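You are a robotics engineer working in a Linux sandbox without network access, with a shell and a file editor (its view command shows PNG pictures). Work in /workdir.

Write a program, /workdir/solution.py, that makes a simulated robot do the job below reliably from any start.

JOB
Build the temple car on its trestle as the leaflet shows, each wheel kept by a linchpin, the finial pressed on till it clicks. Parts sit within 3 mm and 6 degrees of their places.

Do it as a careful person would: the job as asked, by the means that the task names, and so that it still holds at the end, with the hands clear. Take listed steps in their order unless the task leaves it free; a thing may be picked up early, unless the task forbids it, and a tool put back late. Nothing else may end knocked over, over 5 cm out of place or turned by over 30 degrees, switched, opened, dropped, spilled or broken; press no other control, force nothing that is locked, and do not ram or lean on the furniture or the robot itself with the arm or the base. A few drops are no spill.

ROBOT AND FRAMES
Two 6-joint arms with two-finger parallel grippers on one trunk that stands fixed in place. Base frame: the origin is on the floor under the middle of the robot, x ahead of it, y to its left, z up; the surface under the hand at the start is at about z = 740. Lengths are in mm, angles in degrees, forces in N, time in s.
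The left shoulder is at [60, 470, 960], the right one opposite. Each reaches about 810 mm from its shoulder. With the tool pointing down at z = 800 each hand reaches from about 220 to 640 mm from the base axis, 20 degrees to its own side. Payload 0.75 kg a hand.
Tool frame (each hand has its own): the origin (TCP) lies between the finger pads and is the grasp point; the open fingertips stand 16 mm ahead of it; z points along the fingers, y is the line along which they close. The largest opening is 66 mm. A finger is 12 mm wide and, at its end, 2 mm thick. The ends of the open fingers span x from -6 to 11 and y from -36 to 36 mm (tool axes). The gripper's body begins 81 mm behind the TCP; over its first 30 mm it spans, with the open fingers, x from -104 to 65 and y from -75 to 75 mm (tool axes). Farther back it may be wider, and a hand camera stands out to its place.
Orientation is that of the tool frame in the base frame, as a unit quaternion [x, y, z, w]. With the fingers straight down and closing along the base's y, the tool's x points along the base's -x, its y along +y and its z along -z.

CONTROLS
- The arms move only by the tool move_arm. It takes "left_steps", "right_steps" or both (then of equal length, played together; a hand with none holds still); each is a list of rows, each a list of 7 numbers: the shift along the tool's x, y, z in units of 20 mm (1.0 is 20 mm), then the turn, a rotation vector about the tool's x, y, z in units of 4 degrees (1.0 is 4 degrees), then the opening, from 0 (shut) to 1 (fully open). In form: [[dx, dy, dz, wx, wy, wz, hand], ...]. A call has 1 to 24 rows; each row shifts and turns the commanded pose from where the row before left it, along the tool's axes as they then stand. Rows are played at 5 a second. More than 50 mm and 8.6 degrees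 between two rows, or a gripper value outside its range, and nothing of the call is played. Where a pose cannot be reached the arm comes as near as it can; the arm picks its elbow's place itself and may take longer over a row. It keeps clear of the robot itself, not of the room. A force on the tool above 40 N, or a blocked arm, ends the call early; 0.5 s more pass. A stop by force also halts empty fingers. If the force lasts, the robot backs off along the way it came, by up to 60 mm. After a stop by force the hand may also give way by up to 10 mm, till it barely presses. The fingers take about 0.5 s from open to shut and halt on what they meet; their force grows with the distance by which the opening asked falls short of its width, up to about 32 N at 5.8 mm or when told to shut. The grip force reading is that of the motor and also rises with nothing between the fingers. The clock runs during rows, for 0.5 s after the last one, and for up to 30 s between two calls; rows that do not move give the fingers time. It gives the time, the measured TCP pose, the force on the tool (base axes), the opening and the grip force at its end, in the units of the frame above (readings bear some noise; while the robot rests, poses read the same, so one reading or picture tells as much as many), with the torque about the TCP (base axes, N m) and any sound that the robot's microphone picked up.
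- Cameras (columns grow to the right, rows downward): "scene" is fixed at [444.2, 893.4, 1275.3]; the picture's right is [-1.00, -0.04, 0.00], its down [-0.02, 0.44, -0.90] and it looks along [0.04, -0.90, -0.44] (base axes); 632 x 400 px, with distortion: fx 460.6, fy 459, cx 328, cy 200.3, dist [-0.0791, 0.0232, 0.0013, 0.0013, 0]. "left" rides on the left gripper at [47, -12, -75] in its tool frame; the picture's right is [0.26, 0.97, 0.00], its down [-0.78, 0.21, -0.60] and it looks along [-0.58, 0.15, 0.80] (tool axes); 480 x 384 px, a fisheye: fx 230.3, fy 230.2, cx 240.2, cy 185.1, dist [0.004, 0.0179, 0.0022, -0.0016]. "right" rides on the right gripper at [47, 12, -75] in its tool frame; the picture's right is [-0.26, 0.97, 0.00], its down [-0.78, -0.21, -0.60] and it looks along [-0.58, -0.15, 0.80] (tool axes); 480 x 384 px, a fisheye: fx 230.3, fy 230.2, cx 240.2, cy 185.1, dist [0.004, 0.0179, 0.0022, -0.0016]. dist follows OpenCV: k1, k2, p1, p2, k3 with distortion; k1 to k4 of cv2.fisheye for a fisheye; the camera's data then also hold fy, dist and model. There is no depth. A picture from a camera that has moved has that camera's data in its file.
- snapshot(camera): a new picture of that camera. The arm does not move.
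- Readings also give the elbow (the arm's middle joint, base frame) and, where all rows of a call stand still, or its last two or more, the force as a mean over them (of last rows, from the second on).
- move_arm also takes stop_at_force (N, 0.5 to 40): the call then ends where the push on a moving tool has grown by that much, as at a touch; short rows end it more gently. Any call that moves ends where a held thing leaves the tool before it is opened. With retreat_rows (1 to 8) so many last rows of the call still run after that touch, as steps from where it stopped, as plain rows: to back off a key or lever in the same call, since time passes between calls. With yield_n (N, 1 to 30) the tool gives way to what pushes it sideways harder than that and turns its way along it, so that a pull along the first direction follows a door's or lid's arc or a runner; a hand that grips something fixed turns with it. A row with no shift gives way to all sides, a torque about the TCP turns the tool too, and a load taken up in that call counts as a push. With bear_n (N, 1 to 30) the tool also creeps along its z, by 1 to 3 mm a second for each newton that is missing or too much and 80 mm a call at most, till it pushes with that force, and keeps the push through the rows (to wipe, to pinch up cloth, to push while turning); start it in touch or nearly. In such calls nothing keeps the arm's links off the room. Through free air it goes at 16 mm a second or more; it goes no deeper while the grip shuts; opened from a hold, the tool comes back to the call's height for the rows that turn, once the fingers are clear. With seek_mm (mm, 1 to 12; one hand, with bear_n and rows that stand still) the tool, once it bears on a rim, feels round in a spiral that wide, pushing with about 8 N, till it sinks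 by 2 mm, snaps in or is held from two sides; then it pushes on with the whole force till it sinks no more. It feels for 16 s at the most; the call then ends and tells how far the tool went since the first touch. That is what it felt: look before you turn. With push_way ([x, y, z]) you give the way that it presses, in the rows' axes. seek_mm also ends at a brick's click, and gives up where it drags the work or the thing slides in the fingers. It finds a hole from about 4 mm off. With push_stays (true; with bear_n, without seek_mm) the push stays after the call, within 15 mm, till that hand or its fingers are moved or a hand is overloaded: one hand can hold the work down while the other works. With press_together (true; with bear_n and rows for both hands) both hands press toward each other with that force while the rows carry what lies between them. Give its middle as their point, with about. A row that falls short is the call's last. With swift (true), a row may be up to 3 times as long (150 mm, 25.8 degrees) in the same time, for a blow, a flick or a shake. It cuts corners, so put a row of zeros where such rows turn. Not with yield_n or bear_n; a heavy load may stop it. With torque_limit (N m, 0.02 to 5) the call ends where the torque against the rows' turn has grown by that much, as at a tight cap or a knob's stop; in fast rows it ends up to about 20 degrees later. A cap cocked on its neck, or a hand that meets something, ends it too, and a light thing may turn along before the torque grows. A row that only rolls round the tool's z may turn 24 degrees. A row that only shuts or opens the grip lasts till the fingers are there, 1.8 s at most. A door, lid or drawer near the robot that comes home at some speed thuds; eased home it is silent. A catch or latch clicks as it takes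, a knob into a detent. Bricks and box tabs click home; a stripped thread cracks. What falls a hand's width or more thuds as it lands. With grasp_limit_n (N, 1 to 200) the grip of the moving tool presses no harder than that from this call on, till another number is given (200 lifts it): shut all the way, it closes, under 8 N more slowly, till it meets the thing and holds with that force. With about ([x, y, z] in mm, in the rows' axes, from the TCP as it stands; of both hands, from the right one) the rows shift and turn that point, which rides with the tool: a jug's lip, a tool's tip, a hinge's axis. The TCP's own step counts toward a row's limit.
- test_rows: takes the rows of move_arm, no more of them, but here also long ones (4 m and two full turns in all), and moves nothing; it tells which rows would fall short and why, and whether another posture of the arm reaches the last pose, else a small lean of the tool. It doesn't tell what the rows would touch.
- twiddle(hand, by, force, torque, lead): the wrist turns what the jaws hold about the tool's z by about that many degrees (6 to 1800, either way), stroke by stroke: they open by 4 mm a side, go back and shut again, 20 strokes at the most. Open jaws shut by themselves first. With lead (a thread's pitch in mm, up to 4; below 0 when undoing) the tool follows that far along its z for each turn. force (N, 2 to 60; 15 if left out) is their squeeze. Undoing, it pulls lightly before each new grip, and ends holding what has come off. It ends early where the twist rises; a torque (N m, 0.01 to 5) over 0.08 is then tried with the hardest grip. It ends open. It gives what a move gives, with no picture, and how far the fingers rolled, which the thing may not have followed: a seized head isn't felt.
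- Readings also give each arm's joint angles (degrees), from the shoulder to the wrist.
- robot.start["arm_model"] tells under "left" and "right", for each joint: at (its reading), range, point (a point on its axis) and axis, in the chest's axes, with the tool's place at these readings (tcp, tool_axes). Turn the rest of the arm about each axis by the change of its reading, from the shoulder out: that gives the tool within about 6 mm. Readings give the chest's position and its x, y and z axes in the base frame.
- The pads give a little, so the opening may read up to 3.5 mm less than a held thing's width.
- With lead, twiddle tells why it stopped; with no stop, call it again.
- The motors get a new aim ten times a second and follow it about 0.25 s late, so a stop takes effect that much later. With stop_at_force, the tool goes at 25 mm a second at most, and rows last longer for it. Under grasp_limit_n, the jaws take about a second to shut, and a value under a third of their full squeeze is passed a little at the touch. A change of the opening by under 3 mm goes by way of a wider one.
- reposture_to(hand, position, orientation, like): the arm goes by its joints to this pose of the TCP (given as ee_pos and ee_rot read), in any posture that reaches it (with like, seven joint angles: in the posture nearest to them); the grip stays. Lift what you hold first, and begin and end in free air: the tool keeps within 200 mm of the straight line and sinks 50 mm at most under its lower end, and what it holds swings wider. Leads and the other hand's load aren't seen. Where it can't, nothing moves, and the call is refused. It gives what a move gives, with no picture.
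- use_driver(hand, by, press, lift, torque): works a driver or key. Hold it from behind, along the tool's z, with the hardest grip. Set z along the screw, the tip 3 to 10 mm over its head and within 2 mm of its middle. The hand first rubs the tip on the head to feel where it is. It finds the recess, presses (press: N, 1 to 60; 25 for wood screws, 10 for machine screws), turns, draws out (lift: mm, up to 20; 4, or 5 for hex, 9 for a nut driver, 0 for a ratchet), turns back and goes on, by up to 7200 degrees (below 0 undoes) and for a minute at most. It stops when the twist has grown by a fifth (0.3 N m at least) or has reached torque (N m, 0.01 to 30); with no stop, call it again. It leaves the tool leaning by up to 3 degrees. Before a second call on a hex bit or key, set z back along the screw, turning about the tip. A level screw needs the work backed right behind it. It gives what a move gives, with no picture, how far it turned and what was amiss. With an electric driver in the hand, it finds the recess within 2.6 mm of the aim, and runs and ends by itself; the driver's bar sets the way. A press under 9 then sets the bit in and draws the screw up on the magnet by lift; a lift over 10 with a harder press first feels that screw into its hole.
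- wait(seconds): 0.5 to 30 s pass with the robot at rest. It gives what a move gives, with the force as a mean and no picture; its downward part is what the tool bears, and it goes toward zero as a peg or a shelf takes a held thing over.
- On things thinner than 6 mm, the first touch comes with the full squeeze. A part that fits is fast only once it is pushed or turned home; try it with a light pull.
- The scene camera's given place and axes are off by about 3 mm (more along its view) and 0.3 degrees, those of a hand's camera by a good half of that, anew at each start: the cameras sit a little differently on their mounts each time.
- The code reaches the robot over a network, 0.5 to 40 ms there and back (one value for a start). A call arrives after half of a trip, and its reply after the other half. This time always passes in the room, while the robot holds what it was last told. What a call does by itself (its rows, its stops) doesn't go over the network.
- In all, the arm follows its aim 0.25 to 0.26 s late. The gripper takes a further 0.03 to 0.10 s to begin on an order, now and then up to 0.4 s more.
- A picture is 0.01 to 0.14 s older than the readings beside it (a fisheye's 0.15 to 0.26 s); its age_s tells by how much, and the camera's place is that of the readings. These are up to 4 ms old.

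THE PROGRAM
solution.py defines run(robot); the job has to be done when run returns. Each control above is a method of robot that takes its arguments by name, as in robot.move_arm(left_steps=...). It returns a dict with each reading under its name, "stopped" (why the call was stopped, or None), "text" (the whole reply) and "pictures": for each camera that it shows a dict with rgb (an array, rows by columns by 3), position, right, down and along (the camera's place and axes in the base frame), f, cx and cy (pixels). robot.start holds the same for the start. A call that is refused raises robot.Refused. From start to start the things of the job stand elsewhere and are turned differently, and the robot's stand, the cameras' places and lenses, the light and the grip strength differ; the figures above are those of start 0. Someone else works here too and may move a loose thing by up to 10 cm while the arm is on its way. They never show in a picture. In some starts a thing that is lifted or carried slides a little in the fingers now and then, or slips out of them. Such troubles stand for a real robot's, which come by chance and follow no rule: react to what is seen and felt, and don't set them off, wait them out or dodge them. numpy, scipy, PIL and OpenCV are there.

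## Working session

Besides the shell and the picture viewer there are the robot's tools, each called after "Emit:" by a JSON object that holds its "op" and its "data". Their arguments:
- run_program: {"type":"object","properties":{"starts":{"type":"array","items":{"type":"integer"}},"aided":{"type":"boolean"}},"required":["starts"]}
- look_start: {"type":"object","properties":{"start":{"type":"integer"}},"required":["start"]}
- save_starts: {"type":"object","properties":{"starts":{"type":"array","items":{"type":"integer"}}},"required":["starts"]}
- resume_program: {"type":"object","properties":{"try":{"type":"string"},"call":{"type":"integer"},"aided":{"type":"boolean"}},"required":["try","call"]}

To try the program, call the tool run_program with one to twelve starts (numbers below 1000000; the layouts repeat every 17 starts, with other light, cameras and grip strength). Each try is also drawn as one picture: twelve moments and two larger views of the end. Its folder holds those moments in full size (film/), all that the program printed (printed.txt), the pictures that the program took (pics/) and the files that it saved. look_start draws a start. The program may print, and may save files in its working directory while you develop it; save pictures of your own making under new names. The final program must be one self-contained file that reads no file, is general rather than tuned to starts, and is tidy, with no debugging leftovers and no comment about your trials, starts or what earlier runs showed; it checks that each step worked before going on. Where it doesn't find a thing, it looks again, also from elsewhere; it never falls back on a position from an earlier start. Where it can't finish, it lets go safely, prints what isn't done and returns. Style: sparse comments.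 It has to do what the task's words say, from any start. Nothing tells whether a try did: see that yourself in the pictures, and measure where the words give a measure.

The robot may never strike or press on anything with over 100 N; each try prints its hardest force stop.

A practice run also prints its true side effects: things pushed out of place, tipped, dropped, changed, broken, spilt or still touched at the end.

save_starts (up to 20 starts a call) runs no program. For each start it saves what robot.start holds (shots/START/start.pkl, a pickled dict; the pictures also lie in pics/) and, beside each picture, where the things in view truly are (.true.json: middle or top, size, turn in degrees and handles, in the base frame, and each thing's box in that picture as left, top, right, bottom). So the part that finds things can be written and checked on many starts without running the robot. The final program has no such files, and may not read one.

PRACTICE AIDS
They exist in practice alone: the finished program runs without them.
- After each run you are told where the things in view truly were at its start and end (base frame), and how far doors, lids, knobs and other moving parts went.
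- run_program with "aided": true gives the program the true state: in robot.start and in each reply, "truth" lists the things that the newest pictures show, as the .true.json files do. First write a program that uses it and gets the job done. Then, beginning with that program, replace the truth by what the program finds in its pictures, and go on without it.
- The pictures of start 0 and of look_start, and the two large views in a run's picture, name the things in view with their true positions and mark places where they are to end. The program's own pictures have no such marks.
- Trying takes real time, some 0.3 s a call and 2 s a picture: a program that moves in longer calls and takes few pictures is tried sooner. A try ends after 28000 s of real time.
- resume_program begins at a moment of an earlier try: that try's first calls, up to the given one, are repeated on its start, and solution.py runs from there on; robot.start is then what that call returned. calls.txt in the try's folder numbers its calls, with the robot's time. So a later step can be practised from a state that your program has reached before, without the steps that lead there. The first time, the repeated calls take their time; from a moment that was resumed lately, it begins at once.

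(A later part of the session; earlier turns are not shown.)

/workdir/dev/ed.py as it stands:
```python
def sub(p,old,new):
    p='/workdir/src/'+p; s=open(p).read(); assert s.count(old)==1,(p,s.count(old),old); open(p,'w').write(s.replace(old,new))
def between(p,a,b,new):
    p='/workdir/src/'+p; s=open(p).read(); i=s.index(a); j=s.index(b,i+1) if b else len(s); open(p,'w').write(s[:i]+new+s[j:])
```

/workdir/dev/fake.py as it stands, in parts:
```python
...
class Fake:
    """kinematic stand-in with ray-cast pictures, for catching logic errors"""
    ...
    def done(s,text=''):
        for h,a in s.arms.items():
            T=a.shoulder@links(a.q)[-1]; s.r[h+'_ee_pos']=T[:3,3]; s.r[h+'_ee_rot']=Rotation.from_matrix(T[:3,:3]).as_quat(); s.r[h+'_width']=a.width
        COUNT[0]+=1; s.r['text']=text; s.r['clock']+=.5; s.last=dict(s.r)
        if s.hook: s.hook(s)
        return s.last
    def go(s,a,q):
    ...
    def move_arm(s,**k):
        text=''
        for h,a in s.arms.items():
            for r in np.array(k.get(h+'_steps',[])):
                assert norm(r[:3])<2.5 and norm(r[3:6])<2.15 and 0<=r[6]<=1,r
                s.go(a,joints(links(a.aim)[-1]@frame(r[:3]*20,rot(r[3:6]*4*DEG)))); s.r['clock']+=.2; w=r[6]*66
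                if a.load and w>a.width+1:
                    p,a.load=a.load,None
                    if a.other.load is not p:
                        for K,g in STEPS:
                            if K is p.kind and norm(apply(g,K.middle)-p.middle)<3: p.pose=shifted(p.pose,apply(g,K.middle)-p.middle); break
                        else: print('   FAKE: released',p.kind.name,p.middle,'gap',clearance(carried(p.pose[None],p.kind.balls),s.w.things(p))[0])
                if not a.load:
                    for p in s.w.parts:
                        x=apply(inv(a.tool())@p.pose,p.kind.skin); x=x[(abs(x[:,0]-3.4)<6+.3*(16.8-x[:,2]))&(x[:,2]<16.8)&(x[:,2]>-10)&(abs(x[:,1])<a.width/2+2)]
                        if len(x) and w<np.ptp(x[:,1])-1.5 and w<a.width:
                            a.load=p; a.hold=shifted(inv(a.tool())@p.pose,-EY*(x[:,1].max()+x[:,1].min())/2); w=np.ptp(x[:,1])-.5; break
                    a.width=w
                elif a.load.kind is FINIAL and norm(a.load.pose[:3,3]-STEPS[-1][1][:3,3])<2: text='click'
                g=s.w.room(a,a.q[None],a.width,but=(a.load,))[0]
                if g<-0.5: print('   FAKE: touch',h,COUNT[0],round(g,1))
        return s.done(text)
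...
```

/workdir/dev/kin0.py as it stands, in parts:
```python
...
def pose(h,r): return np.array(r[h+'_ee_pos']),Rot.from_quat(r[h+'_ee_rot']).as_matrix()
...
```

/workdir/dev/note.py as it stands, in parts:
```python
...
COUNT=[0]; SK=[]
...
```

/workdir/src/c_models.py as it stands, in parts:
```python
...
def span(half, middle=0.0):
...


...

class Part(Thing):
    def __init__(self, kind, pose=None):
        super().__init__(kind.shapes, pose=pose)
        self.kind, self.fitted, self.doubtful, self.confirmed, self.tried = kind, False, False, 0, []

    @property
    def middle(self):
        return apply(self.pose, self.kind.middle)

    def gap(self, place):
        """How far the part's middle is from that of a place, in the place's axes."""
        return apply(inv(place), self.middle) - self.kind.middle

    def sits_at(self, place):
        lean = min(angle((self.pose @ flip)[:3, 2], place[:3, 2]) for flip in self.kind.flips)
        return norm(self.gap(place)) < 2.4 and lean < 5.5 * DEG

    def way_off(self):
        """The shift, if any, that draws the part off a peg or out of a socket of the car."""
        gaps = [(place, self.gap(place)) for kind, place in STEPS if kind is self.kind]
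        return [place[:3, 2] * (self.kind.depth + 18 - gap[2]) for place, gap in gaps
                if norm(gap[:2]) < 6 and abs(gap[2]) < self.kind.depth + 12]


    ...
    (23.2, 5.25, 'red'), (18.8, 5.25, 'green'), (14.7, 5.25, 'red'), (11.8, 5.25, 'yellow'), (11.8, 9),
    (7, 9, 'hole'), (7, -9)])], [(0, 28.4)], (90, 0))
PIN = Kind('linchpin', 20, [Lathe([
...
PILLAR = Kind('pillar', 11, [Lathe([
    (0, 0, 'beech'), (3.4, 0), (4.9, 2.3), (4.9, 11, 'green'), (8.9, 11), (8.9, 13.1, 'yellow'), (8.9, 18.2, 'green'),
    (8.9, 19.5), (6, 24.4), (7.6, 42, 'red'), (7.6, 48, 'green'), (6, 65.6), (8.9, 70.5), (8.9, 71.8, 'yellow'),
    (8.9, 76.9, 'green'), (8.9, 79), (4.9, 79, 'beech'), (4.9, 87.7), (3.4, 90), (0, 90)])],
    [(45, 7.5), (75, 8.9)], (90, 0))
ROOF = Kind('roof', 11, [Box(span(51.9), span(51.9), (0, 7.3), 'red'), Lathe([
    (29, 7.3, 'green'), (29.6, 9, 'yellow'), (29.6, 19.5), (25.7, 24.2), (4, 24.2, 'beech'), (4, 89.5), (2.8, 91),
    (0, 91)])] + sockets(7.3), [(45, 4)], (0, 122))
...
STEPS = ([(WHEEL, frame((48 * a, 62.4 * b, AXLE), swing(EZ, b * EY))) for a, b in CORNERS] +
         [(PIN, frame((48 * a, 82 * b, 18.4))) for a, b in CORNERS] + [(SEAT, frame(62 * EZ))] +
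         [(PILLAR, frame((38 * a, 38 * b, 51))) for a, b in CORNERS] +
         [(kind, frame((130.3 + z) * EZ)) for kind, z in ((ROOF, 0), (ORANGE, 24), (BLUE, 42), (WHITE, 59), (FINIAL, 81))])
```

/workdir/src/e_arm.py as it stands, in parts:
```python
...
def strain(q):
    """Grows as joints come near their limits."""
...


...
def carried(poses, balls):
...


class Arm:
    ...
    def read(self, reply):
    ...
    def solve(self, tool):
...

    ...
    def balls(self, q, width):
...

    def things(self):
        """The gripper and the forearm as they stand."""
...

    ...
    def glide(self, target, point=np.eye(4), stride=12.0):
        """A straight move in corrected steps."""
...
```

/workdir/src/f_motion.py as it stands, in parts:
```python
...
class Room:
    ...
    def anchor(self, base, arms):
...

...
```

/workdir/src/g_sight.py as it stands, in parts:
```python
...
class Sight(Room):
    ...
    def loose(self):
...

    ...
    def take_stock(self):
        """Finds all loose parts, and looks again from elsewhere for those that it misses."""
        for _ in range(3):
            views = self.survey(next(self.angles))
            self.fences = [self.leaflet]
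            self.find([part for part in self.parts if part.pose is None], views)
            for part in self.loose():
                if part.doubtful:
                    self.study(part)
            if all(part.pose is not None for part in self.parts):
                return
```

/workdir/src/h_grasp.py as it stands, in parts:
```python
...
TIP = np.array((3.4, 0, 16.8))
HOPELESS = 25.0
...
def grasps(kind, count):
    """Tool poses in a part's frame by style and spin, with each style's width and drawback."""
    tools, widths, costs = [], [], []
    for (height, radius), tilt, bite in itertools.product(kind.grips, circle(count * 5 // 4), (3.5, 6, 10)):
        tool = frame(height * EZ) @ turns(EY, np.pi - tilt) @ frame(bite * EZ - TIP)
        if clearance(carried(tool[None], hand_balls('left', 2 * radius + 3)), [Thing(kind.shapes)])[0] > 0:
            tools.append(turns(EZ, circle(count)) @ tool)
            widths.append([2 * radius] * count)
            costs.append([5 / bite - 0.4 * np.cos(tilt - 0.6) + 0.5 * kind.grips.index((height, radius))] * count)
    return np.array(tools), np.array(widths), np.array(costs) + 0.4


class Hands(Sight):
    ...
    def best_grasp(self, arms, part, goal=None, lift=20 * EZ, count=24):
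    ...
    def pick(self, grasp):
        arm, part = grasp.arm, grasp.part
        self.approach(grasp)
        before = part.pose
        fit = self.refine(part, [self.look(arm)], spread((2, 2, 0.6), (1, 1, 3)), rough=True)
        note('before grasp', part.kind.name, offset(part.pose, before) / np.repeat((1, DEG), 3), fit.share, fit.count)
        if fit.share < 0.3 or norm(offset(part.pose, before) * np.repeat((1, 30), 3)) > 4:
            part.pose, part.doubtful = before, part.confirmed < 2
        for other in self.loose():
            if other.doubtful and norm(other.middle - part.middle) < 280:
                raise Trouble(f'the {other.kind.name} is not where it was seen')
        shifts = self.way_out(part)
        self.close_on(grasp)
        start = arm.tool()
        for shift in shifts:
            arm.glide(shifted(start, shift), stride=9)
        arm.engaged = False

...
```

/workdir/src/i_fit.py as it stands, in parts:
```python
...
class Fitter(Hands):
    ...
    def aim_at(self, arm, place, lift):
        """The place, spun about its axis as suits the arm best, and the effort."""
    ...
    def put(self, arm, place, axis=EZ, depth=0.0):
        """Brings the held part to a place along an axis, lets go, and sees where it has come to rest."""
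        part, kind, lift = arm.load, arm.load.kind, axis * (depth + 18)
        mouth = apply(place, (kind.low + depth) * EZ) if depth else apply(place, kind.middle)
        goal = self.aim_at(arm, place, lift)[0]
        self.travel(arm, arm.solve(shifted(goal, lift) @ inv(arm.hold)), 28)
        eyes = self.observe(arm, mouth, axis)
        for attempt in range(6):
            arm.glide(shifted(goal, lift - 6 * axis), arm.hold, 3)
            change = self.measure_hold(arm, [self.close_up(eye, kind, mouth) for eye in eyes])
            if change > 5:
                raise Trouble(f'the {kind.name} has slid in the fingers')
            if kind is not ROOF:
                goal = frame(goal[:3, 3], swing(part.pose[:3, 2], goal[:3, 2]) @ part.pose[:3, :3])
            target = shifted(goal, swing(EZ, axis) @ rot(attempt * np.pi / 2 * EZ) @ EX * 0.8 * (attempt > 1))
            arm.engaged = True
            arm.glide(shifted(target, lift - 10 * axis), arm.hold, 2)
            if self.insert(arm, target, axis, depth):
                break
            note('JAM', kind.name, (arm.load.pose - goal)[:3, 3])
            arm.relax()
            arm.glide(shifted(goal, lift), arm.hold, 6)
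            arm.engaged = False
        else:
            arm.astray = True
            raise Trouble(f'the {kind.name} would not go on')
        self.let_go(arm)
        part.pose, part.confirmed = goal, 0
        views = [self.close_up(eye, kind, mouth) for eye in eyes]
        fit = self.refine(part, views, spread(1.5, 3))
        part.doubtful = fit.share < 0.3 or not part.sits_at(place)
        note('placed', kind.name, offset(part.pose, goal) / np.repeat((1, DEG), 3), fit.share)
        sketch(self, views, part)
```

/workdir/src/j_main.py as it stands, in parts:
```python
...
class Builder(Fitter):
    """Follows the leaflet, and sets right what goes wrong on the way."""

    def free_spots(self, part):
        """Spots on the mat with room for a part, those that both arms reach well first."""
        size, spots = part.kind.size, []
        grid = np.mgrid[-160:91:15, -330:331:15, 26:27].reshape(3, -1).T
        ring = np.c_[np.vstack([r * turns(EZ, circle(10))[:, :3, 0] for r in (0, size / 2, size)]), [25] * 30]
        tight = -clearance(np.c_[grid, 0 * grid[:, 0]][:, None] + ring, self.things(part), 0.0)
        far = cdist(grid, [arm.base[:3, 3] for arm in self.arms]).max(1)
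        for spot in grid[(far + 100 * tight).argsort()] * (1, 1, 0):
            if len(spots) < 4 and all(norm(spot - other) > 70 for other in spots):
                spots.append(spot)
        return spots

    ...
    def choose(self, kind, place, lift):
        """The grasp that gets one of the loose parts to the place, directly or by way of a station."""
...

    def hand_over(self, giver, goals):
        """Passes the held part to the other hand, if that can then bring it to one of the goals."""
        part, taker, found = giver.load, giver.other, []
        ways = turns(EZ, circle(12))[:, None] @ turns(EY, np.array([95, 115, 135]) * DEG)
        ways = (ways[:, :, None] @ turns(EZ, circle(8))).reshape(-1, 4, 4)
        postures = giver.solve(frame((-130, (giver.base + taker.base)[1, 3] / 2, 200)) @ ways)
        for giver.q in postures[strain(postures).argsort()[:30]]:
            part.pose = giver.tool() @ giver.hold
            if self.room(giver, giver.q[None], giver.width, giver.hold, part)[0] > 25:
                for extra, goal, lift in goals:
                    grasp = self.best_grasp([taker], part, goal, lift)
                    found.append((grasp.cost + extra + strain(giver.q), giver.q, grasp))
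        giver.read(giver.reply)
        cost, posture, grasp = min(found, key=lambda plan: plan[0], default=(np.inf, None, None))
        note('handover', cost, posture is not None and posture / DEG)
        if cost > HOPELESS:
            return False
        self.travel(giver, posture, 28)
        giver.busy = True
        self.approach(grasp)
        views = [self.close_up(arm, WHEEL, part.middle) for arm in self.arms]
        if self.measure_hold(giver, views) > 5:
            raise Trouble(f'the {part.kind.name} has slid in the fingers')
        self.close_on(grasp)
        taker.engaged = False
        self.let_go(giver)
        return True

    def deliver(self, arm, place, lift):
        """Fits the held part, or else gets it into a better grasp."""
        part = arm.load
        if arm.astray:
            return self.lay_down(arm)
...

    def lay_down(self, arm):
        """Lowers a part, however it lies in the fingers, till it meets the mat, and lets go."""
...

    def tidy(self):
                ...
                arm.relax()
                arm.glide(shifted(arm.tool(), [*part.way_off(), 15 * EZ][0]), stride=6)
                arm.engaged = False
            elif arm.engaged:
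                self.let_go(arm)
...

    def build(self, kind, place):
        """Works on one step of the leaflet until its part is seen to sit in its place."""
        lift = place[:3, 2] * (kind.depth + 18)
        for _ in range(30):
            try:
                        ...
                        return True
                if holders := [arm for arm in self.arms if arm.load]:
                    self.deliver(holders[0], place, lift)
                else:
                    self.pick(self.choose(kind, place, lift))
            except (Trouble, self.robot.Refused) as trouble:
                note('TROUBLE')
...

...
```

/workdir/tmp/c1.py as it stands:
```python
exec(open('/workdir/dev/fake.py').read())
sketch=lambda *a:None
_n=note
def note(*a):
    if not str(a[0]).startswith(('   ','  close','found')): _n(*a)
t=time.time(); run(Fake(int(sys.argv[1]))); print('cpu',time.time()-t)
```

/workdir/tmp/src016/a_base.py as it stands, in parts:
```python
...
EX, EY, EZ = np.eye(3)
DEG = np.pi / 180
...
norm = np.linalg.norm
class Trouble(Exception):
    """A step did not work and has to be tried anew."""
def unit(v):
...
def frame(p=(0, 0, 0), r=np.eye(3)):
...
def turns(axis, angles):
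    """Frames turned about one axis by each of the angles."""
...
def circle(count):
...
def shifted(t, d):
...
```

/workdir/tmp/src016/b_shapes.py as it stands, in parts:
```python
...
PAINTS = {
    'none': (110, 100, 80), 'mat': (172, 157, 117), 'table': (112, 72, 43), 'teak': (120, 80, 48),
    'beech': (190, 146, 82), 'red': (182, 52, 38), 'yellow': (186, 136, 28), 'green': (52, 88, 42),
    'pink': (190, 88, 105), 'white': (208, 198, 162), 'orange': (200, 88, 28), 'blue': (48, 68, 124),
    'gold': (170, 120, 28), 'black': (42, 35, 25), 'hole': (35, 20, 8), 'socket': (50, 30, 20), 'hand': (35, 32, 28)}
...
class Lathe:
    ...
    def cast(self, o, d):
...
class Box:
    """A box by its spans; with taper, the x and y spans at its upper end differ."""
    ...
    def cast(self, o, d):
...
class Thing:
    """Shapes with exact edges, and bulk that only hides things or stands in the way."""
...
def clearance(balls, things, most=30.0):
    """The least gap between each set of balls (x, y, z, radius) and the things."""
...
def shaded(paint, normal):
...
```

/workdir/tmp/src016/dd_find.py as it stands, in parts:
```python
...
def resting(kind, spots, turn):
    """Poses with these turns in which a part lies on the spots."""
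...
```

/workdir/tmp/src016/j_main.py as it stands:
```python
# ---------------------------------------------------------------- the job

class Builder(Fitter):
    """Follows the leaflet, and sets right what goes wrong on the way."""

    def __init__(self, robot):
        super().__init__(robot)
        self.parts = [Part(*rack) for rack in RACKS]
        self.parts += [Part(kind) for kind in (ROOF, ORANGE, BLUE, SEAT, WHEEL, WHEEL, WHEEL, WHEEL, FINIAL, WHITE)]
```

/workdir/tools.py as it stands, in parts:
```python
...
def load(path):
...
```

```bash
cd /workdir && cat > tmp/e1.py <<'EOF'
exec(open('/workdir/dev/ed.py').read())
sub('h_grasp.py',"""        tool = frame(height * EZ) @ turns(EY, np.pi - tilt) @ frame(bite * EZ - TIP)
""","""        rise = 2 * np.sin(tilt) ** 2 * (height < kind.low + 8)
        tool = frame((height + rise) * EZ) @ turns(EY, np.pi - tilt) @ frame(bite * EZ - TIP)
""")
sub('../dev/fake.py',"s.r['text']=text;","s.r['text']=text; s.r['heard']='snap' if text else None;")
sub('../dev/fake.py',"else: print('   FAKE: released',p.kind.name,p.middle,'gap',clearance(carried(p.pose[None],p.kind.balls),s.w.things(p))[0])",
 "else: g=clearance(carried(p.pose[None],p.kind.balls),s.w.things(p))[0]; print('   FAKE: released',p.kind.name,p.middle,'gap',round(g,1)); p.pose=shifted(p.pose,-g*EZ)")
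sub('../dev/fake.py',"if g<-0.5: print('   FAKE: touch',h,COUNT[0],round(g,1))","if g<s.worst.get(COUNT[0]//20,0.5)-1.5: print('   FAKE: touch',h,COUNT[0],round(g,1)); s.worst[COUNT[0]//20]=g")
sub('../dev/fake.py',"        if s.hook: s.hook(s)","        if s.hook: s.hook(s)\n        assert COUNT[0]<2200")
EOF
python tmp/e1.py
export OMP_NUM_THREADS=1 OPENBLAS_NUM_THREADS=1
(timeout 560 python -u tmp/c1.py 30 > tmp/f30.txt 2>&1 &); timeout 560 python -u tmp/c1.py 19 > tmp/f19.txt 2>&1; sleep 30; for n in 30 19; do grep -v -e hold -e gripped -e before -e placed tmp/f$n.txt | cut -c1-130 | head -40; done
```

```text
26 == wheel [48.0 62.4 31.8] left 3.63 3.07 tilt -60.00 [-181.5 226.2 28.3] 42.50
77 == wheel [48.0 -62.4 31.8] right 3.80 3.26 tilt -60.00 [-125.1 -214.8 28.8] 95.30
128 == wheel [-48.0 62.4 31.8] left 1.38 1.15 tilt 72.00 [-158.3 92.9 28.0] 150.20
178 == wheel [-48.0 -62.4 31.8] right 1.51 1.42 tilt 60.00 [-170.9 -39.0 27.5] 206.60
228 == linchpin [48.0 82.0 18.4] left 2.63 2.12 tilt 24.00 [-35.0 205.0 21.0] 263.00
274 == linchpin [48.0 -82.0 18.4] right 3.96 3.45 tilt -24.00 [-35.0 -205.0 21.0] 315.00
321 == linchpin [-48.0 82.0 18.4] left 2.31 1.91 tilt 12.00 [-35.0 160.0 21.0] 367.30
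367 == linchpin [-48.0 -82.0 18.4] right 2.43 2.03 tilt 24.00 [-35.0 -160.0 21.0] 418.50
415 == lotus seat [0.0 0.0 62.0] left 1.46 1.46 tilt 24.00 [-122.9 369.6 24.8] 471.10
460 == pillar [38.0 38.0 51.0] left 0.95 0.43 tilt 24.00 [55.0 210.0 48.0] 525.40
506 == pillar [38.0 -38.0 51.0] right 1.20 0.67 tilt 36.00 [55.0 -210.0 48.0] 570.80
551 == pillar [-38.0 38.0 51.0] left 0.91 0.52 tilt 24.00 [55.0 155.0 48.0] 619.90
599 == pillar [-38.0 -38.0 51.0] right 1.07 0.69 tilt 36.00 [55.0 -155.0 48.0] 673.30
647 == roof [0.0 0.0 130.3] left 0.86 0.86 tilt 36.00 [30.8 324.8 53.3] 727.70
692 == orange dome [0.0 0.0 154.3] right 4.56 4.56 tilt 48.00 [48.1 -96.4 9.2] 777.00
   FAKE: touch right 706 -3.0
   FAKE: touch right 707 -5.1
754 == blue dome [0.0 0.0 172.3] right 3.91 3.91 tilt 60.00 [30.7 -402.5 8.1] 839.00
805 TROUBLE
the white dome is out of reach
809 TROUBLE
the white dome is out of reach
813 == white dome [0.0 0.0 189.3] right 7.70 32.70 tilt -138.00 [165.5 -160.8 -7.0] 906.20
828 handover 2.11 [39.9 31.5 102.8 116.7 58.8 -95.0]
886 == finial [0.0 0.0 211.3] right 3.18 3.18 tilt 48.00 [-61.1 -248.2 17.9] 998.80
The temple car is built.
cpu 196.48302292823792
27 == wheel [48.0 62.4 31.8] left 3.23 2.58 tilt 84.00 [-153.0 259.2 28.6] 48.00
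75 == wheel [48.0 -62.4 31.8] left 0.70 25.70 tilt 66.00 [-193.1 100.3 29.0] 94.50
92 handover 34.64 [-37.1 40.3 70.7 -68.5 75.2 16.6]
92 set down 26.37 [-160.0 60.0 28.4] [1.0 0.0 0.0]
   FAKE: released wheel [-159.96   60.     26.82] gap -1.5
118 == wheel [48.0 -62.4 31.8] right 0.74 25.74 tilt 54.00 [-155.6 -208.1 29.2] 145.40
133 handover 27.74 [41.4 38.1 63.4 46.2 73.9 -0.3]
133 set down 26.29 [-160.0 -300.0 28.4] [1.0 0.0 0.0]
   FAKE: released wheel [-160.12 -299.92   26.98] gap -1.8
157 == wheel [48.0 -62.4 31.8] right 0.77 25.77 tilt 78.00 [-160.1 -299.9 28.8] 187.70
172 handover 28.20 [41.4 38.1 63.4 46.2 73.8 -0.3]
172 set down 26.17 [-160.0 -300.0 28.4] [-1.0 0.0 0.0]
   FAKE: released wheel [-160.06 -299.99   26.94] gap -1.8
195 == wheel [48.0 -62.4 31.8] left 0.78 25.78 tilt 78.00 [-159.8 60.0 28.5] 228.90
210 handover 36.03 [-41.4 38.1 63.5 -46.2 73.8 0.3]
210 set down 26.18 [-160.0 60.0 28.4] [-1.0 0.0 0.0]
   FAKE: released wheel [-160.04   59.98   26.92] gap -1.3
234 == wheel [48.0 -62.4 31.8] left 0.82 25.82 tilt 78.00 [-164.5 -106.0 27.9] 272.60
253 handover 29.35 [-41.4 38.1 63.5 -46.2 73.8 0.3]
253 set down 26.21 [-160.0 -60.0 28.4] [-1.0 0.0 0.0]
   FAKE: released wheel [-160.05  -60.     26.92] gap -1.1
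277 == wheel [48.0 -62.4 31.8] left 0.78 25.78 tilt 78.00 [-159.9 -60.0 28.1] 321.70
292 handover 29.24 [-41.4 38.1 63.5 -46.2 73.8 0.3]
292 set down 26.18 [-160.0 -60.0 28.4] [1.0 0.0 0.0]
   FAKE: released wheel [-159.97  -59.99   26.94] gap -1.2
316 == wheel [48.0 -62.4 31.8] right 0.95 25.95 tilt 96.00 [-160.0 -299.9 28.9] 366.80
331 handover 38.66 [41.4 38.1 63.5 46.2 73.8 -0.3]
331 set down 26.17 [-160.0 -300.0 28.4] [1.0 0.0 0.0]
   FAKE: released wheel [-159.9  -300.17   26.89] gap -1.9
356 == wheel [48.0 -62.4 31.8] left 1.15 26.15 tilt -54.00 [-159.9 60.0 28.3] 411.80
371 handover inf [-39.9 31.5 102.8 -116.7 58.8 5.0]
371 set down 26.21 [-160.0 45.0 28.4] [-1.0 0.0 0.0]
   FAKE: released wheel [-160.03   44.98   26.88] gap -1.3
395 == wheel [48.0 -62.4 31.8] left 1.20 26.20 tilt -54.00 [-160.0 -59.9 28.3] 460.90
411 handover 28.20 [-41.4 38.1 63.5 -46.2 73.8 0.3]
411 set down 26.20 [-160.0 -60.0 28.4] [-1.0 0.0 0.0]
   FAKE: released wheel [-160.02  -60.18   26.95] gap -1.2
435 == wheel [48.0 -62.4 31.8] left 1.48 26.48 tilt 108.00 [-160.0 -60.2 28.2] 507.10
450 handover 28.42 [-37.1 40.3 70.8 -68.5 75.2 61.7]
450 set down 26.29 [-160.0 -60.0 28.4] [-1.0 0.0 0.0]
```

```bash
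cd /workdir && pkill -f tmp/c1.py; cat > tmp/d1.py <<'EOF'
exec(open('/workdir/dev/fake.py').read())
def world(n):
    f=Fake(n); w=Builder(f); w.anchor(f.B,w.arms); w.parts=f.w.parts; w.fences=[w.leaflet]; return w
if __name__=='__main__':
  w=world(19); kind,place=STEPS[1]; part=[p for p in w.parts if p.kind is kind][0]
  tools,widths,then=grasps(kind,72); tools=tools.reshape(-1,4,4); then=then.ravel()
  for arm in w.arms:
    T=place@tools; lift=place[:3,2]*58
    q=arm.solve(np.array([T,T@frame(-18*EZ),T@frame(-45*EZ),frame(lift)@T])); st=strain(q); ok=np.flatnonzero(np.isfinite(st.max(0)))
    board,*things=w.things(part)+w.fences
    G=np.array([clearance(arm.balls(q[s][:,ok],56.8+g)*(1,1,1,1.15),some,12.).min(0) for s,some,g in(([0],[board],6),([0],things,6),([1,2],things+[board],6),([3],things,0))]).T
    print(arm.name,len(ok))
    for k in np.argsort(-G.min(1)+st.max(0)[ok]*.5)[:6]:
        i=ok[k]; print(' z',T[i,:3,2],'y',T[i,:3,1],'q',(q[0,i]/DEG).round(),'strain',st[:,i].round(1),'gaps',G[k].round(1),round(then[i],1))
EOF
python tmp/d1.py; python - <<'EOF'
import pickle
s=pickle.load(open('/workdir/shots/0/start.pkl','rb'))
for j in s['arm_model']['right']['joints'] if 'joints' in s['arm_model']['right'] else s['arm_model']['right']: print(j)
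EOF
```

```text
left 1919
 z [ 0.16 -0.44 -0.89] y [0.98 0.   0.17] q [-32.  53.  59. -23.  48.  73.] strain [0.2 0.2 0.1 0.7] gaps [  8.7 -11.5  -9.1   6.9] 1.2
 z [ 0.25 -0.24 -0.94] y [0.97 0.   0.26] q [-37.  54.  55.  -3.  50.  57.] strain [0.3 0.2 0.1 1.3] gaps [  8.5 -11.3  -8.9  12. ] 1.1
 z [ 0.24 -0.37 -0.9 ] y [0.97 0.   0.26] q [-34.  51.  63. -15.  43.  67.] strain [0.2 0.2 0.1 0.5] gaps [  8.1 -11.8  -9.4   9.8] 1.7
 z [ 0.07 -0.56 -0.83] y [1.   0.   0.09] q [-29.  55.  58. -36.  51.  82.] strain [0.3 0.2 0.1 0.7] gaps [  9.9 -12.1  -9.6  -3.9] 1.2
 z [ 0.15 -0.5  -0.85] y [0.98 0.   0.17] q [-31.  52.  62. -30.  45.  79.] strain [0.2 0.2 0.1 0.5] gaps [  8.9 -12.3  -9.7   2.6] 1.8
 z [ 0.25 -0.24 -0.94] y [-0.97 -0.   -0.26] q [ -36.   53.   57.   -3.   49. -123.] strain [0.2 0.2 0.1 0.9] gaps [  7.8 -12.1  -8.9  12. ] 2.1
right 176
 z [ 0.37  0.67 -0.64] y [-0.87 -0.   -0.5 ] q [ 45.  70.  35.  27.  29. -75.] strain [2.9 1.  0.8 0.9] gaps [ 8.6 -3.6  1.1 -5.1] 1.8
 z [ 0.48  0.56 -0.68] y [-0.82 -0.   -0.57] q [ 48.  70.  34.   3.  29. -55.] strain [2.9 1.  0.9 3.7] gaps [ 8.1  7.4  9.3 -8.5] 1.8
 z [ 0.35  0.72 -0.6 ] y [-0.87 -0.   -0.5 ] q [ 43.  69.  38.  39.  27. -87.] strain [2.1 1.  0.8 0.8] gaps [ 4.3 -9.7 -1.9 -9.7] 1.7
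 z [ 0.35  0.72 -0.6 ] y [-0.87 -0.   -0.5 ] q [ 44.  70.  36.  38.  27. -86.] strain [4.  1.  0.8 0.9] gaps [  4.7 -11.1  -1.1 -11.2] 1.2
 z [ 0.75  0.5  -0.43] y [-0.5  -0.   -0.87] q [ 53.  68.  49. -90.  17.  24.] strain [2.8 1.6 1.  1.5] gaps [ -6.  -11.8 -14.2 -14.6] 1.3
 z [ 0.32  0.77 -0.56] y [-0.87 -0.   -0.5 ] q [  42.   70.   40.   51.   27. -100.] strain [2.1 1.  0.8 0.8] gaps [  0.8 -15.1  -3.1 -15.1] 1.7
at
range
point
axis
slides
tcp
tool_axes
```

```bash
cd /workdir && cat > tmp/d2.py <<'EOF'
__name__='x'; exec(open('/workdir/tmp/d1.py').read())
w=world(19); kind,place=STEPS[1]; part=[p for p in w.parts if p.kind is kind][0]
board,*things=w.things(part)+w.fences
print(w.robot.start['arm_model']['right']['range'])
for arm,tilts in zip(w.arms,([-6,0,6,12,18],[24,30,36,42,48])):
  for flip in (0,np.pi):
    print(arm.name,'flip',flip)
    for tilt in tilts:
        row=[]
        for spin in range(20,75,8):
            z=np.array([np.sin(spin*DEG)*np.cos(tilt*DEG),np.sin(tilt*DEG),-np.cos(spin*DEG)*np.cos(tilt*DEG)]); y=np.array([np.cos(spin*DEG),0,np.sin(spin*DEG)])
            T=frame(place[:3,3],np.c_[np.cross(y,z),y,z])@turns(EZ,flip)@frame(6*EZ-TIP)
            q=arm.solve(np.array([T,frame(place[:3,2]*58)@T])); st=strain(q)
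            g=[clearance(arm.balls(q[s:s+1],56.8+gp)*(1,1,1,1.15),things+[board],12.)[0] if np.isfinite(q[s]).all() else np.nan for s,gp in ((0,6),(1,0))]
            row.append('%4.1f %4.1f %3.0f %3.0f'%(*st,*g))
        print('%3d'%tilt,' |'.join(row))
EOF
python tmp/d2.py
```

```text
[[-175.0, 175.0], [-104.0, 70.0], [0.0, 0.0], [2.0, 178.0], [-175.0, 175.0], [-105.0, 126.0], [-175.0, 175.0]]
left flip 0
 -6  0.3  inf -13  11 | 0.2  0.6 -17   8 | 0.3  0.4 -20   6 | 0.4  0.4 -25  -3 | 0.3  0.4 -26 -12 | 0.3  0.4 -27 -12 | 0.2  0.4 -34 -23
  0  0.4  inf  -8 nan | 0.3  4.8 -14   3 | 0.2  0.7 -18   1 | 0.3  0.5 -23  -2 | 0.3  0.4 -24 -12 | 0.3  0.5 -25 -12 | 0.3  0.5 -28 -22
  6  1.0  inf  -3 nan | 0.4  inf -13 nan | 0.3  inf -16  -4 | 0.3  1.0 -18  -5 | 0.3  0.7 -20 -10 | 0.3  0.7 -16 -14 | 0.3  0.9 -28 -23
 12  inf  inf nan nan | 0.9  inf -10 nan | 0.5  inf -12 nan | 0.4  inf -12 nan | 0.4  inf -16 -17 | 0.4  inf -14 -15 | 0.4  inf -26 -25
 18  inf  inf nan nan | inf  inf nan nan | 1.4  inf  -4 nan | 0.7  inf  -6 nan | 0.6  inf -16 nan | 0.6  inf -15 nan | 0.7  inf -25 nan
left flip 3.141592653589793
 -6  0.3  1.7 -14  10 | 0.3  0.6 -17   7 | 0.8  0.7 -20   8 | inf  inf -25  -3 | 0.8  inf -26 -12 | 0.3  0.7 -27 -13 | 0.3  0.5 -34 -28
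  0  0.4  inf -12 nan | 0.4  1.3 -14   3 | 0.8  0.9 -18   3 | inf  inf -23  -1 | 2.6  inf -24  -9 | 0.4  1.1 -28 -12 | 0.3  0.7 -30 -23
  6  0.8  inf -11 nan | 0.5  inf -13 nan | 0.8  1.9 -16  -1 | inf  6.4 -21  -6 | inf  inf -22 -13 | 0.6  inf -23 -16 | 0.4  1.2 -23 -23
 12  inf  inf nan nan | 0.9  inf  -9 nan | 0.9  inf  -9 nan | inf  inf -11 -10 | inf  inf -16 -17 | 1.1  inf -14 -17 | 0.6  inf -19 -26
 18  inf  inf nan nan | inf  inf  -2 nan | 1.3  inf  -2 nan | inf  inf  -6 nan | inf  inf -16 nan | inf  inf -14 -18 | 1.1  inf -18 -23
right flip 0
 24  inf  1.7 nan   1 | inf  0.7 nan  -5 | inf  0.8 nan -10 | inf  2.1  -6 -14 | inf  4.4 -16 -11 | inf  0.9 -14 -20 | inf  0.7 -19 -21
 30  inf  0.8 nan  -1 | inf  0.7 nan  -4 | inf  1.3  -8  -9 | 1.7  inf  -6 -12 | inf  inf -16 -17 | 4.0  1.5 -13 -20 | 1.8  0.8 -22 -25
 36  inf  0.7 nan  -7 | inf  0.8 -21  -6 | 1.8  inf -16  -9 | inf  inf -11 -16 | inf  inf -18 -21 | inf  2.6 -20 -27 | 1.7  1.3 -25 -26
 42  inf  0.7 nan -17 | inf  0.8 -25 -10 | 1.7  inf -23 -18 | inf  inf -20 -24 | inf  inf -25 -25 | inf  inf -27 -34 | 7.3  inf -27 -30
 48  inf  0.7 -31 -24 | inf  0.8 -30 -19 | 1.8  1.1 -29 -22 | inf  2.7 -28 -23 | inf  1.2 -31 -31 | inf  1.1 -30 -31 | inf  2.8 -30 -30
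right flip 3.141592653589793
 24  inf  inf nan   1 | inf  0.7 nan  -4 | inf  0.7 nan  -8 | inf  1.1  -6  -9 | 6.2  2.1 -16 -14 | 5.1  0.9 -13 -20 | inf  0.7 -18 -21
 30  inf  0.9 nan   1 | inf  0.7 nan  -5 | inf  1.1   4  -9 | 1.9  inf  -5 -13 | 3.9  inf -16 -18 | 2.8  1.5 -12 -18 | 2.2  0.8 -20 -24
 36  inf  0.7 nan  -1 | inf  0.8   5  -6 | 2.3  inf   3  -9 | inf  inf  -6 -15 | inf  inf -15 -17 | inf  2.9 -14 -23 | 1.7  1.2 -23 -27
 42  inf  0.7 nan -12 | inf  0.8  -5  -6 | 1.7  inf  -8 -13 | inf  inf -12 -20 | inf  inf -21 -23 | inf  inf -22 -30 | 2.6  inf -26 -28
 48  inf  0.7 nan -22 | inf  0.8 -14 -14 | 1.7  1.2 -19 -21 | inf  inf -21 -26 | inf  1.6 -28 -28 | inf  1.2 -29 -32 | inf  inf -28 -28
```

```bash
cd /workdir && cat > tmp/e1.py <<'EOF'
exec(open('/workdir/dev/ed.py').read())
sub('c_models.py',"class Part(Thing):",'''def run_up(axis, depth, short=18):
    """The shift from a place to where its part is that far short of the mouth; level runs come in from above."""
    return axis * (depth + short) + EZ * (1 - axis[2]) * (short - 7)


class Part(Thing):''')
sub('c_models.py',"[place[:3, 2] * (self.kind.depth + 18 - gap[2]) for place, gap in gaps\n","[run_up(place[:3, 2], self.kind.depth - gap[2], short) for place, gap in gaps for short in (7, 18)\n")
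sub('c_models.py',"The shift, if any, that draws","The shifts, if any, that draw")
sub('j_main.py',"""                arm.glide(shifted(arm.tool(), [*part.way_off(), 15 * EZ][0]), stride=6)
                arm.engaged = False
""","""                self.draw_out(arm, part.way_off() or [15 * EZ])
""")
sub('h_grasp.py',"""        start = arm.tool()
        for shift in shifts:""","""        self.draw_out(arm, shifts)

    def draw_out(self, arm, shifts):
        start = arm.tool()
        for shift in shifts:""")
sub('j_main.py',"lift = place[:3, 2] * (kind.depth + 18)","lift = run_up(place[:3, 2], kind.depth)")
sub('i_fit.py',"arm.load.kind, axis * (depth + 18)","arm.load.kind, run_up(axis, depth)")
sub('i_fit.py',"shifted(goal, lift - 6 * axis)","shifted(goal, run_up(axis, depth, 12))")
sub('i_fit.py',"shifted(target, lift - 10 * axis)","shifted(target, run_up(axis, depth, 7))")
sub('i_fit.py',"""            arm.glide(shifted(goal, lift), arm.hold, 6)
""","""            for short in (7, 18):
                arm.glide(shifted(goal, run_up(axis, depth, short)), arm.hold, 6)
""")
sub('c_models.py',"[(0, 28.4)], (90, 0))","[(0, 28.4), (2.5, 28.4)], (90, 0))")
sub('g_sight.py',"""            self.fences = [self.leaflet]
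""","""            self.fences = [self.leaflet]
            note('errors', [a.errors / np.repeat((DEG, 1, DEG), (6, 3, 3)) for a in self.arms], [a.base[:3, 3] for a in self.arms])
""")
EOF
python tmp/e1.py
cat > tmp/d3.py <<'EOF'
__name__='x'; exec(open('/workdir/tmp/d1.py').read())
for n in (19,22,21,25):
  w=world(n)
  for kind,place in STEPS[:8]:
    t=time.time(); g=w.choose(kind,place,run_up(place[:3,2],kind.depth)); g.part.pose=place; g.part.fitted=True
EOF
python tmp/d3.py | cut -c1-100
```

```text
0 == wheel [48.0 62.4 31.8] left 2.70 2.05 tilt 84.00 [-152.9 259.2 28.7] 0.00
0 == wheel [48.0 -62.4 31.8] right 13.97 13.45 tilt -52.00 [-155.4 -208.2 29.3] 0.00
0 == wheel [-48.0 62.4 31.8] left 1.35 1.10 tilt 72.00 [-193.3 100.2 29.1] 0.00
0 == wheel [-48.0 -62.4 31.8] left 2.33 2.06 tilt 84.00 [-164.3 -106.1 27.8] 0.00
0 == linchpin [48.0 82.0 18.4] left 2.34 1.83 tilt 12.00 [-35.0 205.0 21.0] 0.00
0 == linchpin [48.0 -82.0 18.4] right 4.53 4.02 tilt 44.00 [-35.0 -205.0 21.0] 0.00
0 == linchpin [-48.0 82.0 18.4] left 2.28 1.88 tilt 12.00 [-35.0 160.0 21.0] 0.00
0 == linchpin [-48.0 -82.0 18.4] right 2.99 2.59 tilt 48.00 [-35.0 -160.0 21.0] 0.00
0 == wheel [48.0 62.4 31.8] left 3.25 2.79 tilt -60.00 [-181.0 186.3 28.7] 0.00
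0 == wheel [48.0 -62.4 31.8] right 2.94 2.47 tilt -60.00 [-194.8 -188.1 28.2] 0.00
0 == wheel [-48.0 62.4 31.8] left 1.33 1.18 tilt 60.00 [-105.8 59.7 27.6] 0.00Traceback (most recent call last):
  File "/workdir/tmp/d3.py", line 5, in <module>
    t=time.time(); g=w.choose(kind,place,run_up(place[:3,2],kind.depth)); g.part.pose=place; g.part.fitted=True
                     ~~~~~~~~^^^^^^^^^^^^^^^^^^^^^^^^^^^^^^^^^^^^^^^^^^^
  File "/workdir/src/j_main.py", line 55, in choose
    raise Trouble(f'the {kind.name} is out of reach')
x.Trouble: the wheel is out of reach
```

```bash
cd /workdir && cat > tmp/d3.py <<'EOF'
__name__='x'; exec(open('/workdir/tmp/d1.py').read())
def top(w,sc=0.8):
    x,y=np.meshgrid(np.arange(260,-380,-1/sc),np.arange(520,-520,-1/sc),indexing='ij'); rays=unit(np.dstack([x,y,0*x]).reshape(-1,3)-1e4*EZ)
    far,paint,normal,_=cast(w.things(),1e4*EZ,rays); return (shaded(paint,normal)*PAINTS['mat']).reshape(x.shape+(3,)).clip(0,255).astype(np.uint8)
if len(sys.argv)==1:
  ims=[]
  for n in (18,19,21,22,24,25,27,28,29,30):
    im=top(world(n),.42); cv2.putText(im,str(n),(3,15),0,.5,(255,255,255)); ims.append(im)
  ims+=[0*im]*2
  cv2.imwrite('tmp/tops.png',np.vstack([np.hstack(ims[i:i+3]) for i in (0,3,6,9)])[...,::-1])
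EOF
python tmp/d3.py
```

```text
(no output)
```

View /workdir/tmp/tops.png

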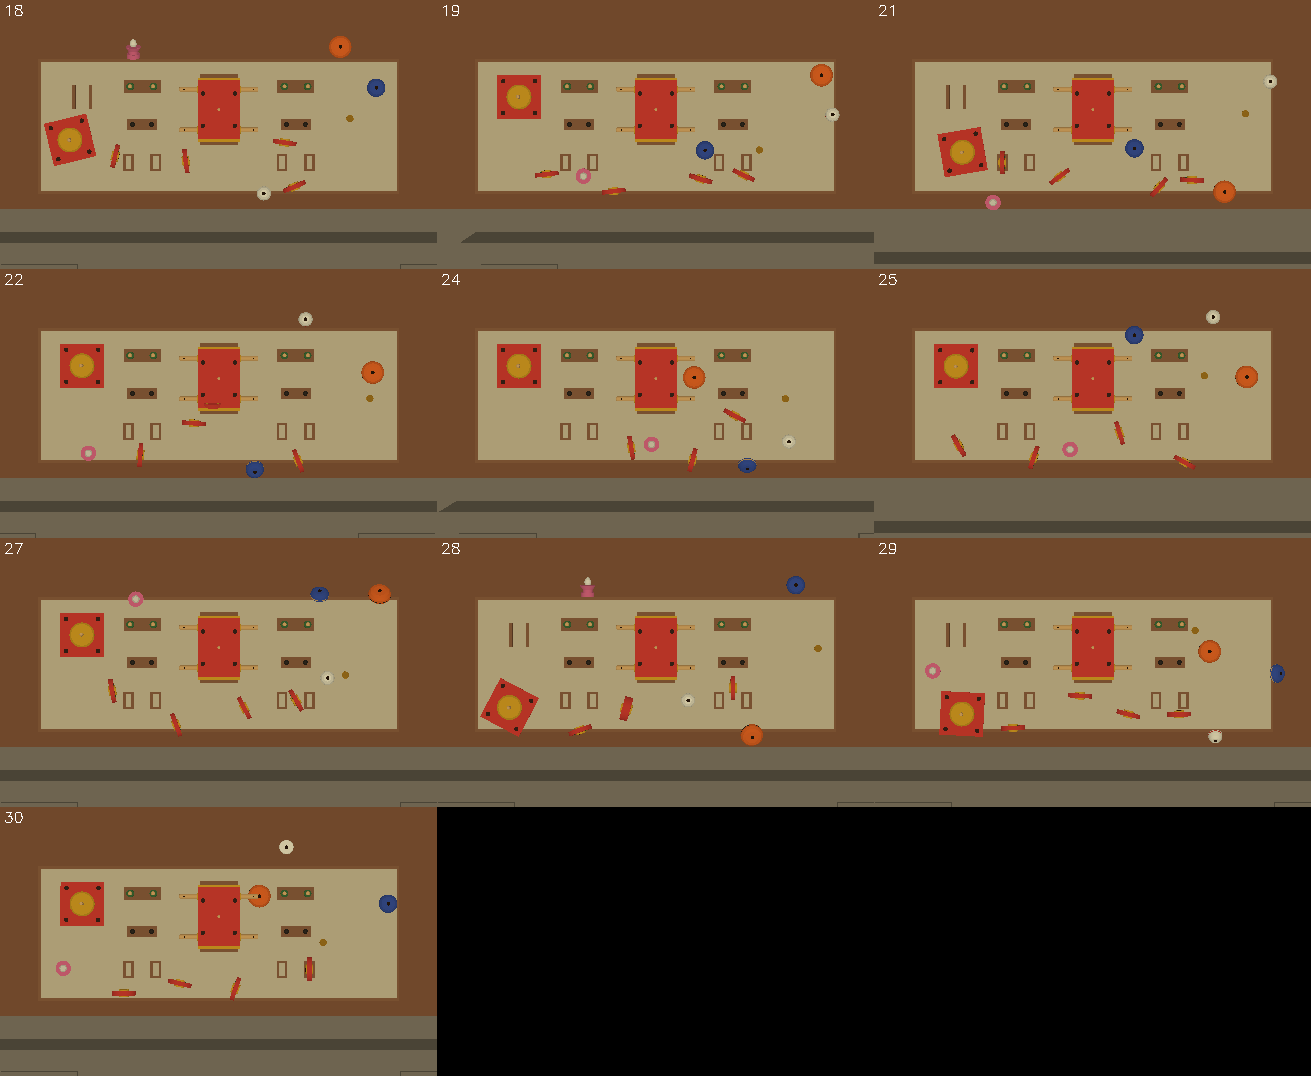

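```bash
cd /workdir && cat > tmp/e1.py <<'EOF'
exec(open('/workdir/dev/ed.py').read())
between('j_main.py',"    def free_spots(self","    def hand_over",'''    def errand(self, kind):
        """The next place that a part of this kind is to fill, and the run up to it."""
        place = [place for k, place in STEPS if k is kind][sum(p.fitted for p in self.parts if p.kind is kind)]
        return place, run_up(place[:3, 2], kind.depth)

    def in_the_way(self, kind, place):
        """The loose parts that lie where a part has to pass."""
        path = [Thing(kind.shapes, pose=place @ frame(out * EZ)) for out in np.linspace(0, kind.depth + 7, 4)]
        return [part for part in self.loose() if clearance(carried(part.pose[None], part.kind.balls), path)[0] < 18]

    def free_spots(self, part):
        """Spots on the mat with room for a part, those that both arms reach well first."""
        size, spots = part.kind.size, []
        grid = np.mgrid[-160:91:15, -330:331:15, 26:27].reshape(3, -1).T
        ring = np.c_[np.vstack([r * turns(EZ, circle(10))[:, :3, 0] for r in (0, size / 2, size)]), [25] * 30]
        yard = Thing([], [Box(span(80), span(125), (0, 60), 'none')])
        tight = -clearance(np.c_[grid, 0 * grid[:, 0]][:, None] + ring, self.things(part) + [yard], 0.0)
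        far = cdist(grid, [arm.base[:3, 3] for arm in self.arms]).max(1)
        for spot in grid[(far + 100 * tight).argsort()] * (1, 1, 0):
            if len(spots) < 4 and all(norm(spot - other) > 70 for other in spots):
                spots.append(spot)
        return spots

    def stations(self, part):
        """Poses in which a part can rest on the free spots, by the effort of fitting it from there."""
        kind, pose, found = part.kind, part.pose, []
        for spot, tilt in itertools.product(self.free_spots(part), kind.rests[:1 if kind in (PILLAR, ROOF) else 2]):
            for yaw in circle(12)[:3] if kind is ROOF else circle(8 if 0 < tilt < 180 else 1):
                part.pose = resting(kind, spot, turns(EZ, [yaw]) @ turns(EY, tilt * DEG))[0]
                rolling = abs(part.pose[1, 2]) + np.sin(tilt * DEG)
                then = self.best_grasp(self.arms, part, *self.errand(kind)).cost
                found.append((min(then, HOPELESS) + rolling, part.pose))
        part.pose = pose
        return sorted(found, key=lambda station: station[0])

    def choose(self, parts, due):
        """The grasp that best gets one of the parts to its place, by way of a station if need be or if it is early."""
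        kind, plans = parts[0].kind, [(np.inf, None)]
        place, lift = self.errand(kind)
        for count in (24, 72) if due else ():
            for part in parts:
                grasp = self.best_grasp(self.arms, part, place, lift, count)
                plans.append((grasp.cost - part.middle[1] * np.sign(place[1, 3]) / 400, grasp))
            if min(cost for cost, _ in plans) < 4.5:
                break
        if min(cost for cost, _ in plans) > 8:
            for part in parts:
                grasp = self.best_grasp(self.arms, part, count=48)
                plans.append((grasp.cost + HOPELESS, grasp))
                for then, station in self.stations(part):
                    if then + 3 < min(HOPELESS, *(cost for cost, _ in plans)):
                        grasp = self.best_grasp(self.arms, part, station)
                        plans.append((grasp.cost + then + 1, grasp))
        cost, grasp = min(plans, key=lambda plan: plan[0])
        if cost == np.inf:
            for part in parts:
                part.doubtful = True
            raise Trouble(f'the {kind.name} is out of reach')
        note('==', kind.name, place[:3, 3], grasp.arm.name, grasp.cost, cost, 'tilt', np.arctan2(-grasp.tool[2, 0], -grasp.tool[2, 2]) / DEG, grasp.part.middle, grasp.arm.reply['clock'])
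        return grasp

''')
between('j_main.py',"    def deliver(self","    def lay_down",'''    def deliver(self, arm, due):
        """Fits the held part, or else gets it into a better grasp or out of the way."""
        part, (place, lift) = arm.load, self.errand(arm.load.kind)
        if arm.astray:
            return self.lay_down(arm)
        if due and self.aim_at(arm, place, lift)[1] < HOPELESS:
            return self.put(arm, place, place[:3, 2], part.kind.depth)
        goals = [(then, pose, run_up(EZ, 0)) for then, pose in self.stations(part)]
        cost, station = min(((then + self.aim_at(arm, pose, up)[1], pose) for then, pose, up in goals),
                            key=lambda plan: plan[0])
        if cost > 14 and self.hand_over(arm, goals[:1] + [(0, place, lift)] * due, min(cost, HOPELESS)):
            return
        note('set down', cost, station[:3, 3], station[:3, 2])
        return self.put(arm, station) if cost < np.inf else self.lay_down(arm)

''')
sub('j_main.py',"def hand_over(self, giver, goals):","def hand_over(self, giver, goals, most):")
sub('j_main.py',"        if cost > HOPELESS:\n            return False","        if cost > most:\n            return False")
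sub('j_main.py',"        lift = run_up(place[:3, 2], kind.depth)\n        for _ in range(30)","        for _ in range(30)")
sub('j_main.py',"""                if holders := [arm for arm in self.arms if arm.load]:
                    self.deliver(holders[0], place, lift)
                else:
                    self.pick(self.choose(kind, place, lift))
""","""                strays = self.in_the_way(kind, place)
                if holders := [arm for arm in self.arms if arm.load]:
                    self.deliver(holders[0], holders[0].load.kind is kind and not strays)
                elif parts := strays[:1] or [part for part in self.loose() if part.kind is kind]:
                    self.pick(self.choose(parts, parts[0].kind is kind))
                else:
                    self.take_stock()
""")
sub('i_fit.py',"part.pose, part.confirmed = goal, 0","part.pose, part.confirmed = goal, 0")
EOF
python tmp/e1.py
export OMP_NUM_THREADS=1 OPENBLAS_NUM_THREADS=1
(timeout 500 python -u tmp/c1.py 30 > tmp/f30.txt 2>&1 &); timeout 500 python -u tmp/c1.py 28 > tmp/f28.txt 2>&1; sleep 40; for n in 30 28; do grep -v -e hold -e gripped -e before -e placed -e '== pillar' -e '== linch' -e errors tmp/f$n.txt | cut -c1-130 | head -30; done
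```

```text
26 == wheel [48.0 62.4 31.8] left 3.09 2.53 tilt -60.00 [-181.5 226.2 28.3] 42.50
79 TROUBLE
the orange dome is out of reach
84 TROUBLE
the orange dome is out of reach
88 TROUBLE
the orange dome is out of reach
92 TROUBLE
the orange dome is out of reach
96 TROUBLE
the orange dome is out of reach
100 TROUBLE
the orange dome is out of reach
104 TROUBLE
the orange dome is out of reach
108 TROUBLE
the orange dome is out of reach
112 TROUBLE
the orange dome is out of reach
116 TROUBLE
the orange dome is out of reach
120 TROUBLE
the orange dome is out of reach
124 TROUBLE
the orange dome is out of reach
128 TROUBLE
the orange dome is out of reach
132 TROUBLE
the orange dome is out of reach
136 TROUBLE
77 == wheel [48.0 62.4 31.8] left 2.96 2.51 tilt -60.00 [-195.7 179.8 28.3] 139.40
129 == wheel [48.0 -62.4 31.8] right 3.46 3.00 tilt -60.00 [-95.2 -182.8 28.1] 195.10
182 == wheel [-48.0 62.4 31.8] left 1.15 0.96 tilt 60.00 [-143.8 74.5 27.7] 251.20
   FAKE: touch left 194 -1.5
207 TROUBLE
the wheel has slid in the fingers
265 == wheel [-48.0 -62.4 31.8] right 1.94 2.13 tilt 60.00 [-143.9 74.8 28.1] 364.80
501 TROUBLE
the lotus seat is out of reach
507 TROUBLE
the lotus seat is out of reach
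511 TROUBLE
the lotus seat is out of reach
515 TROUBLE
the lotus seat is out of reach
```

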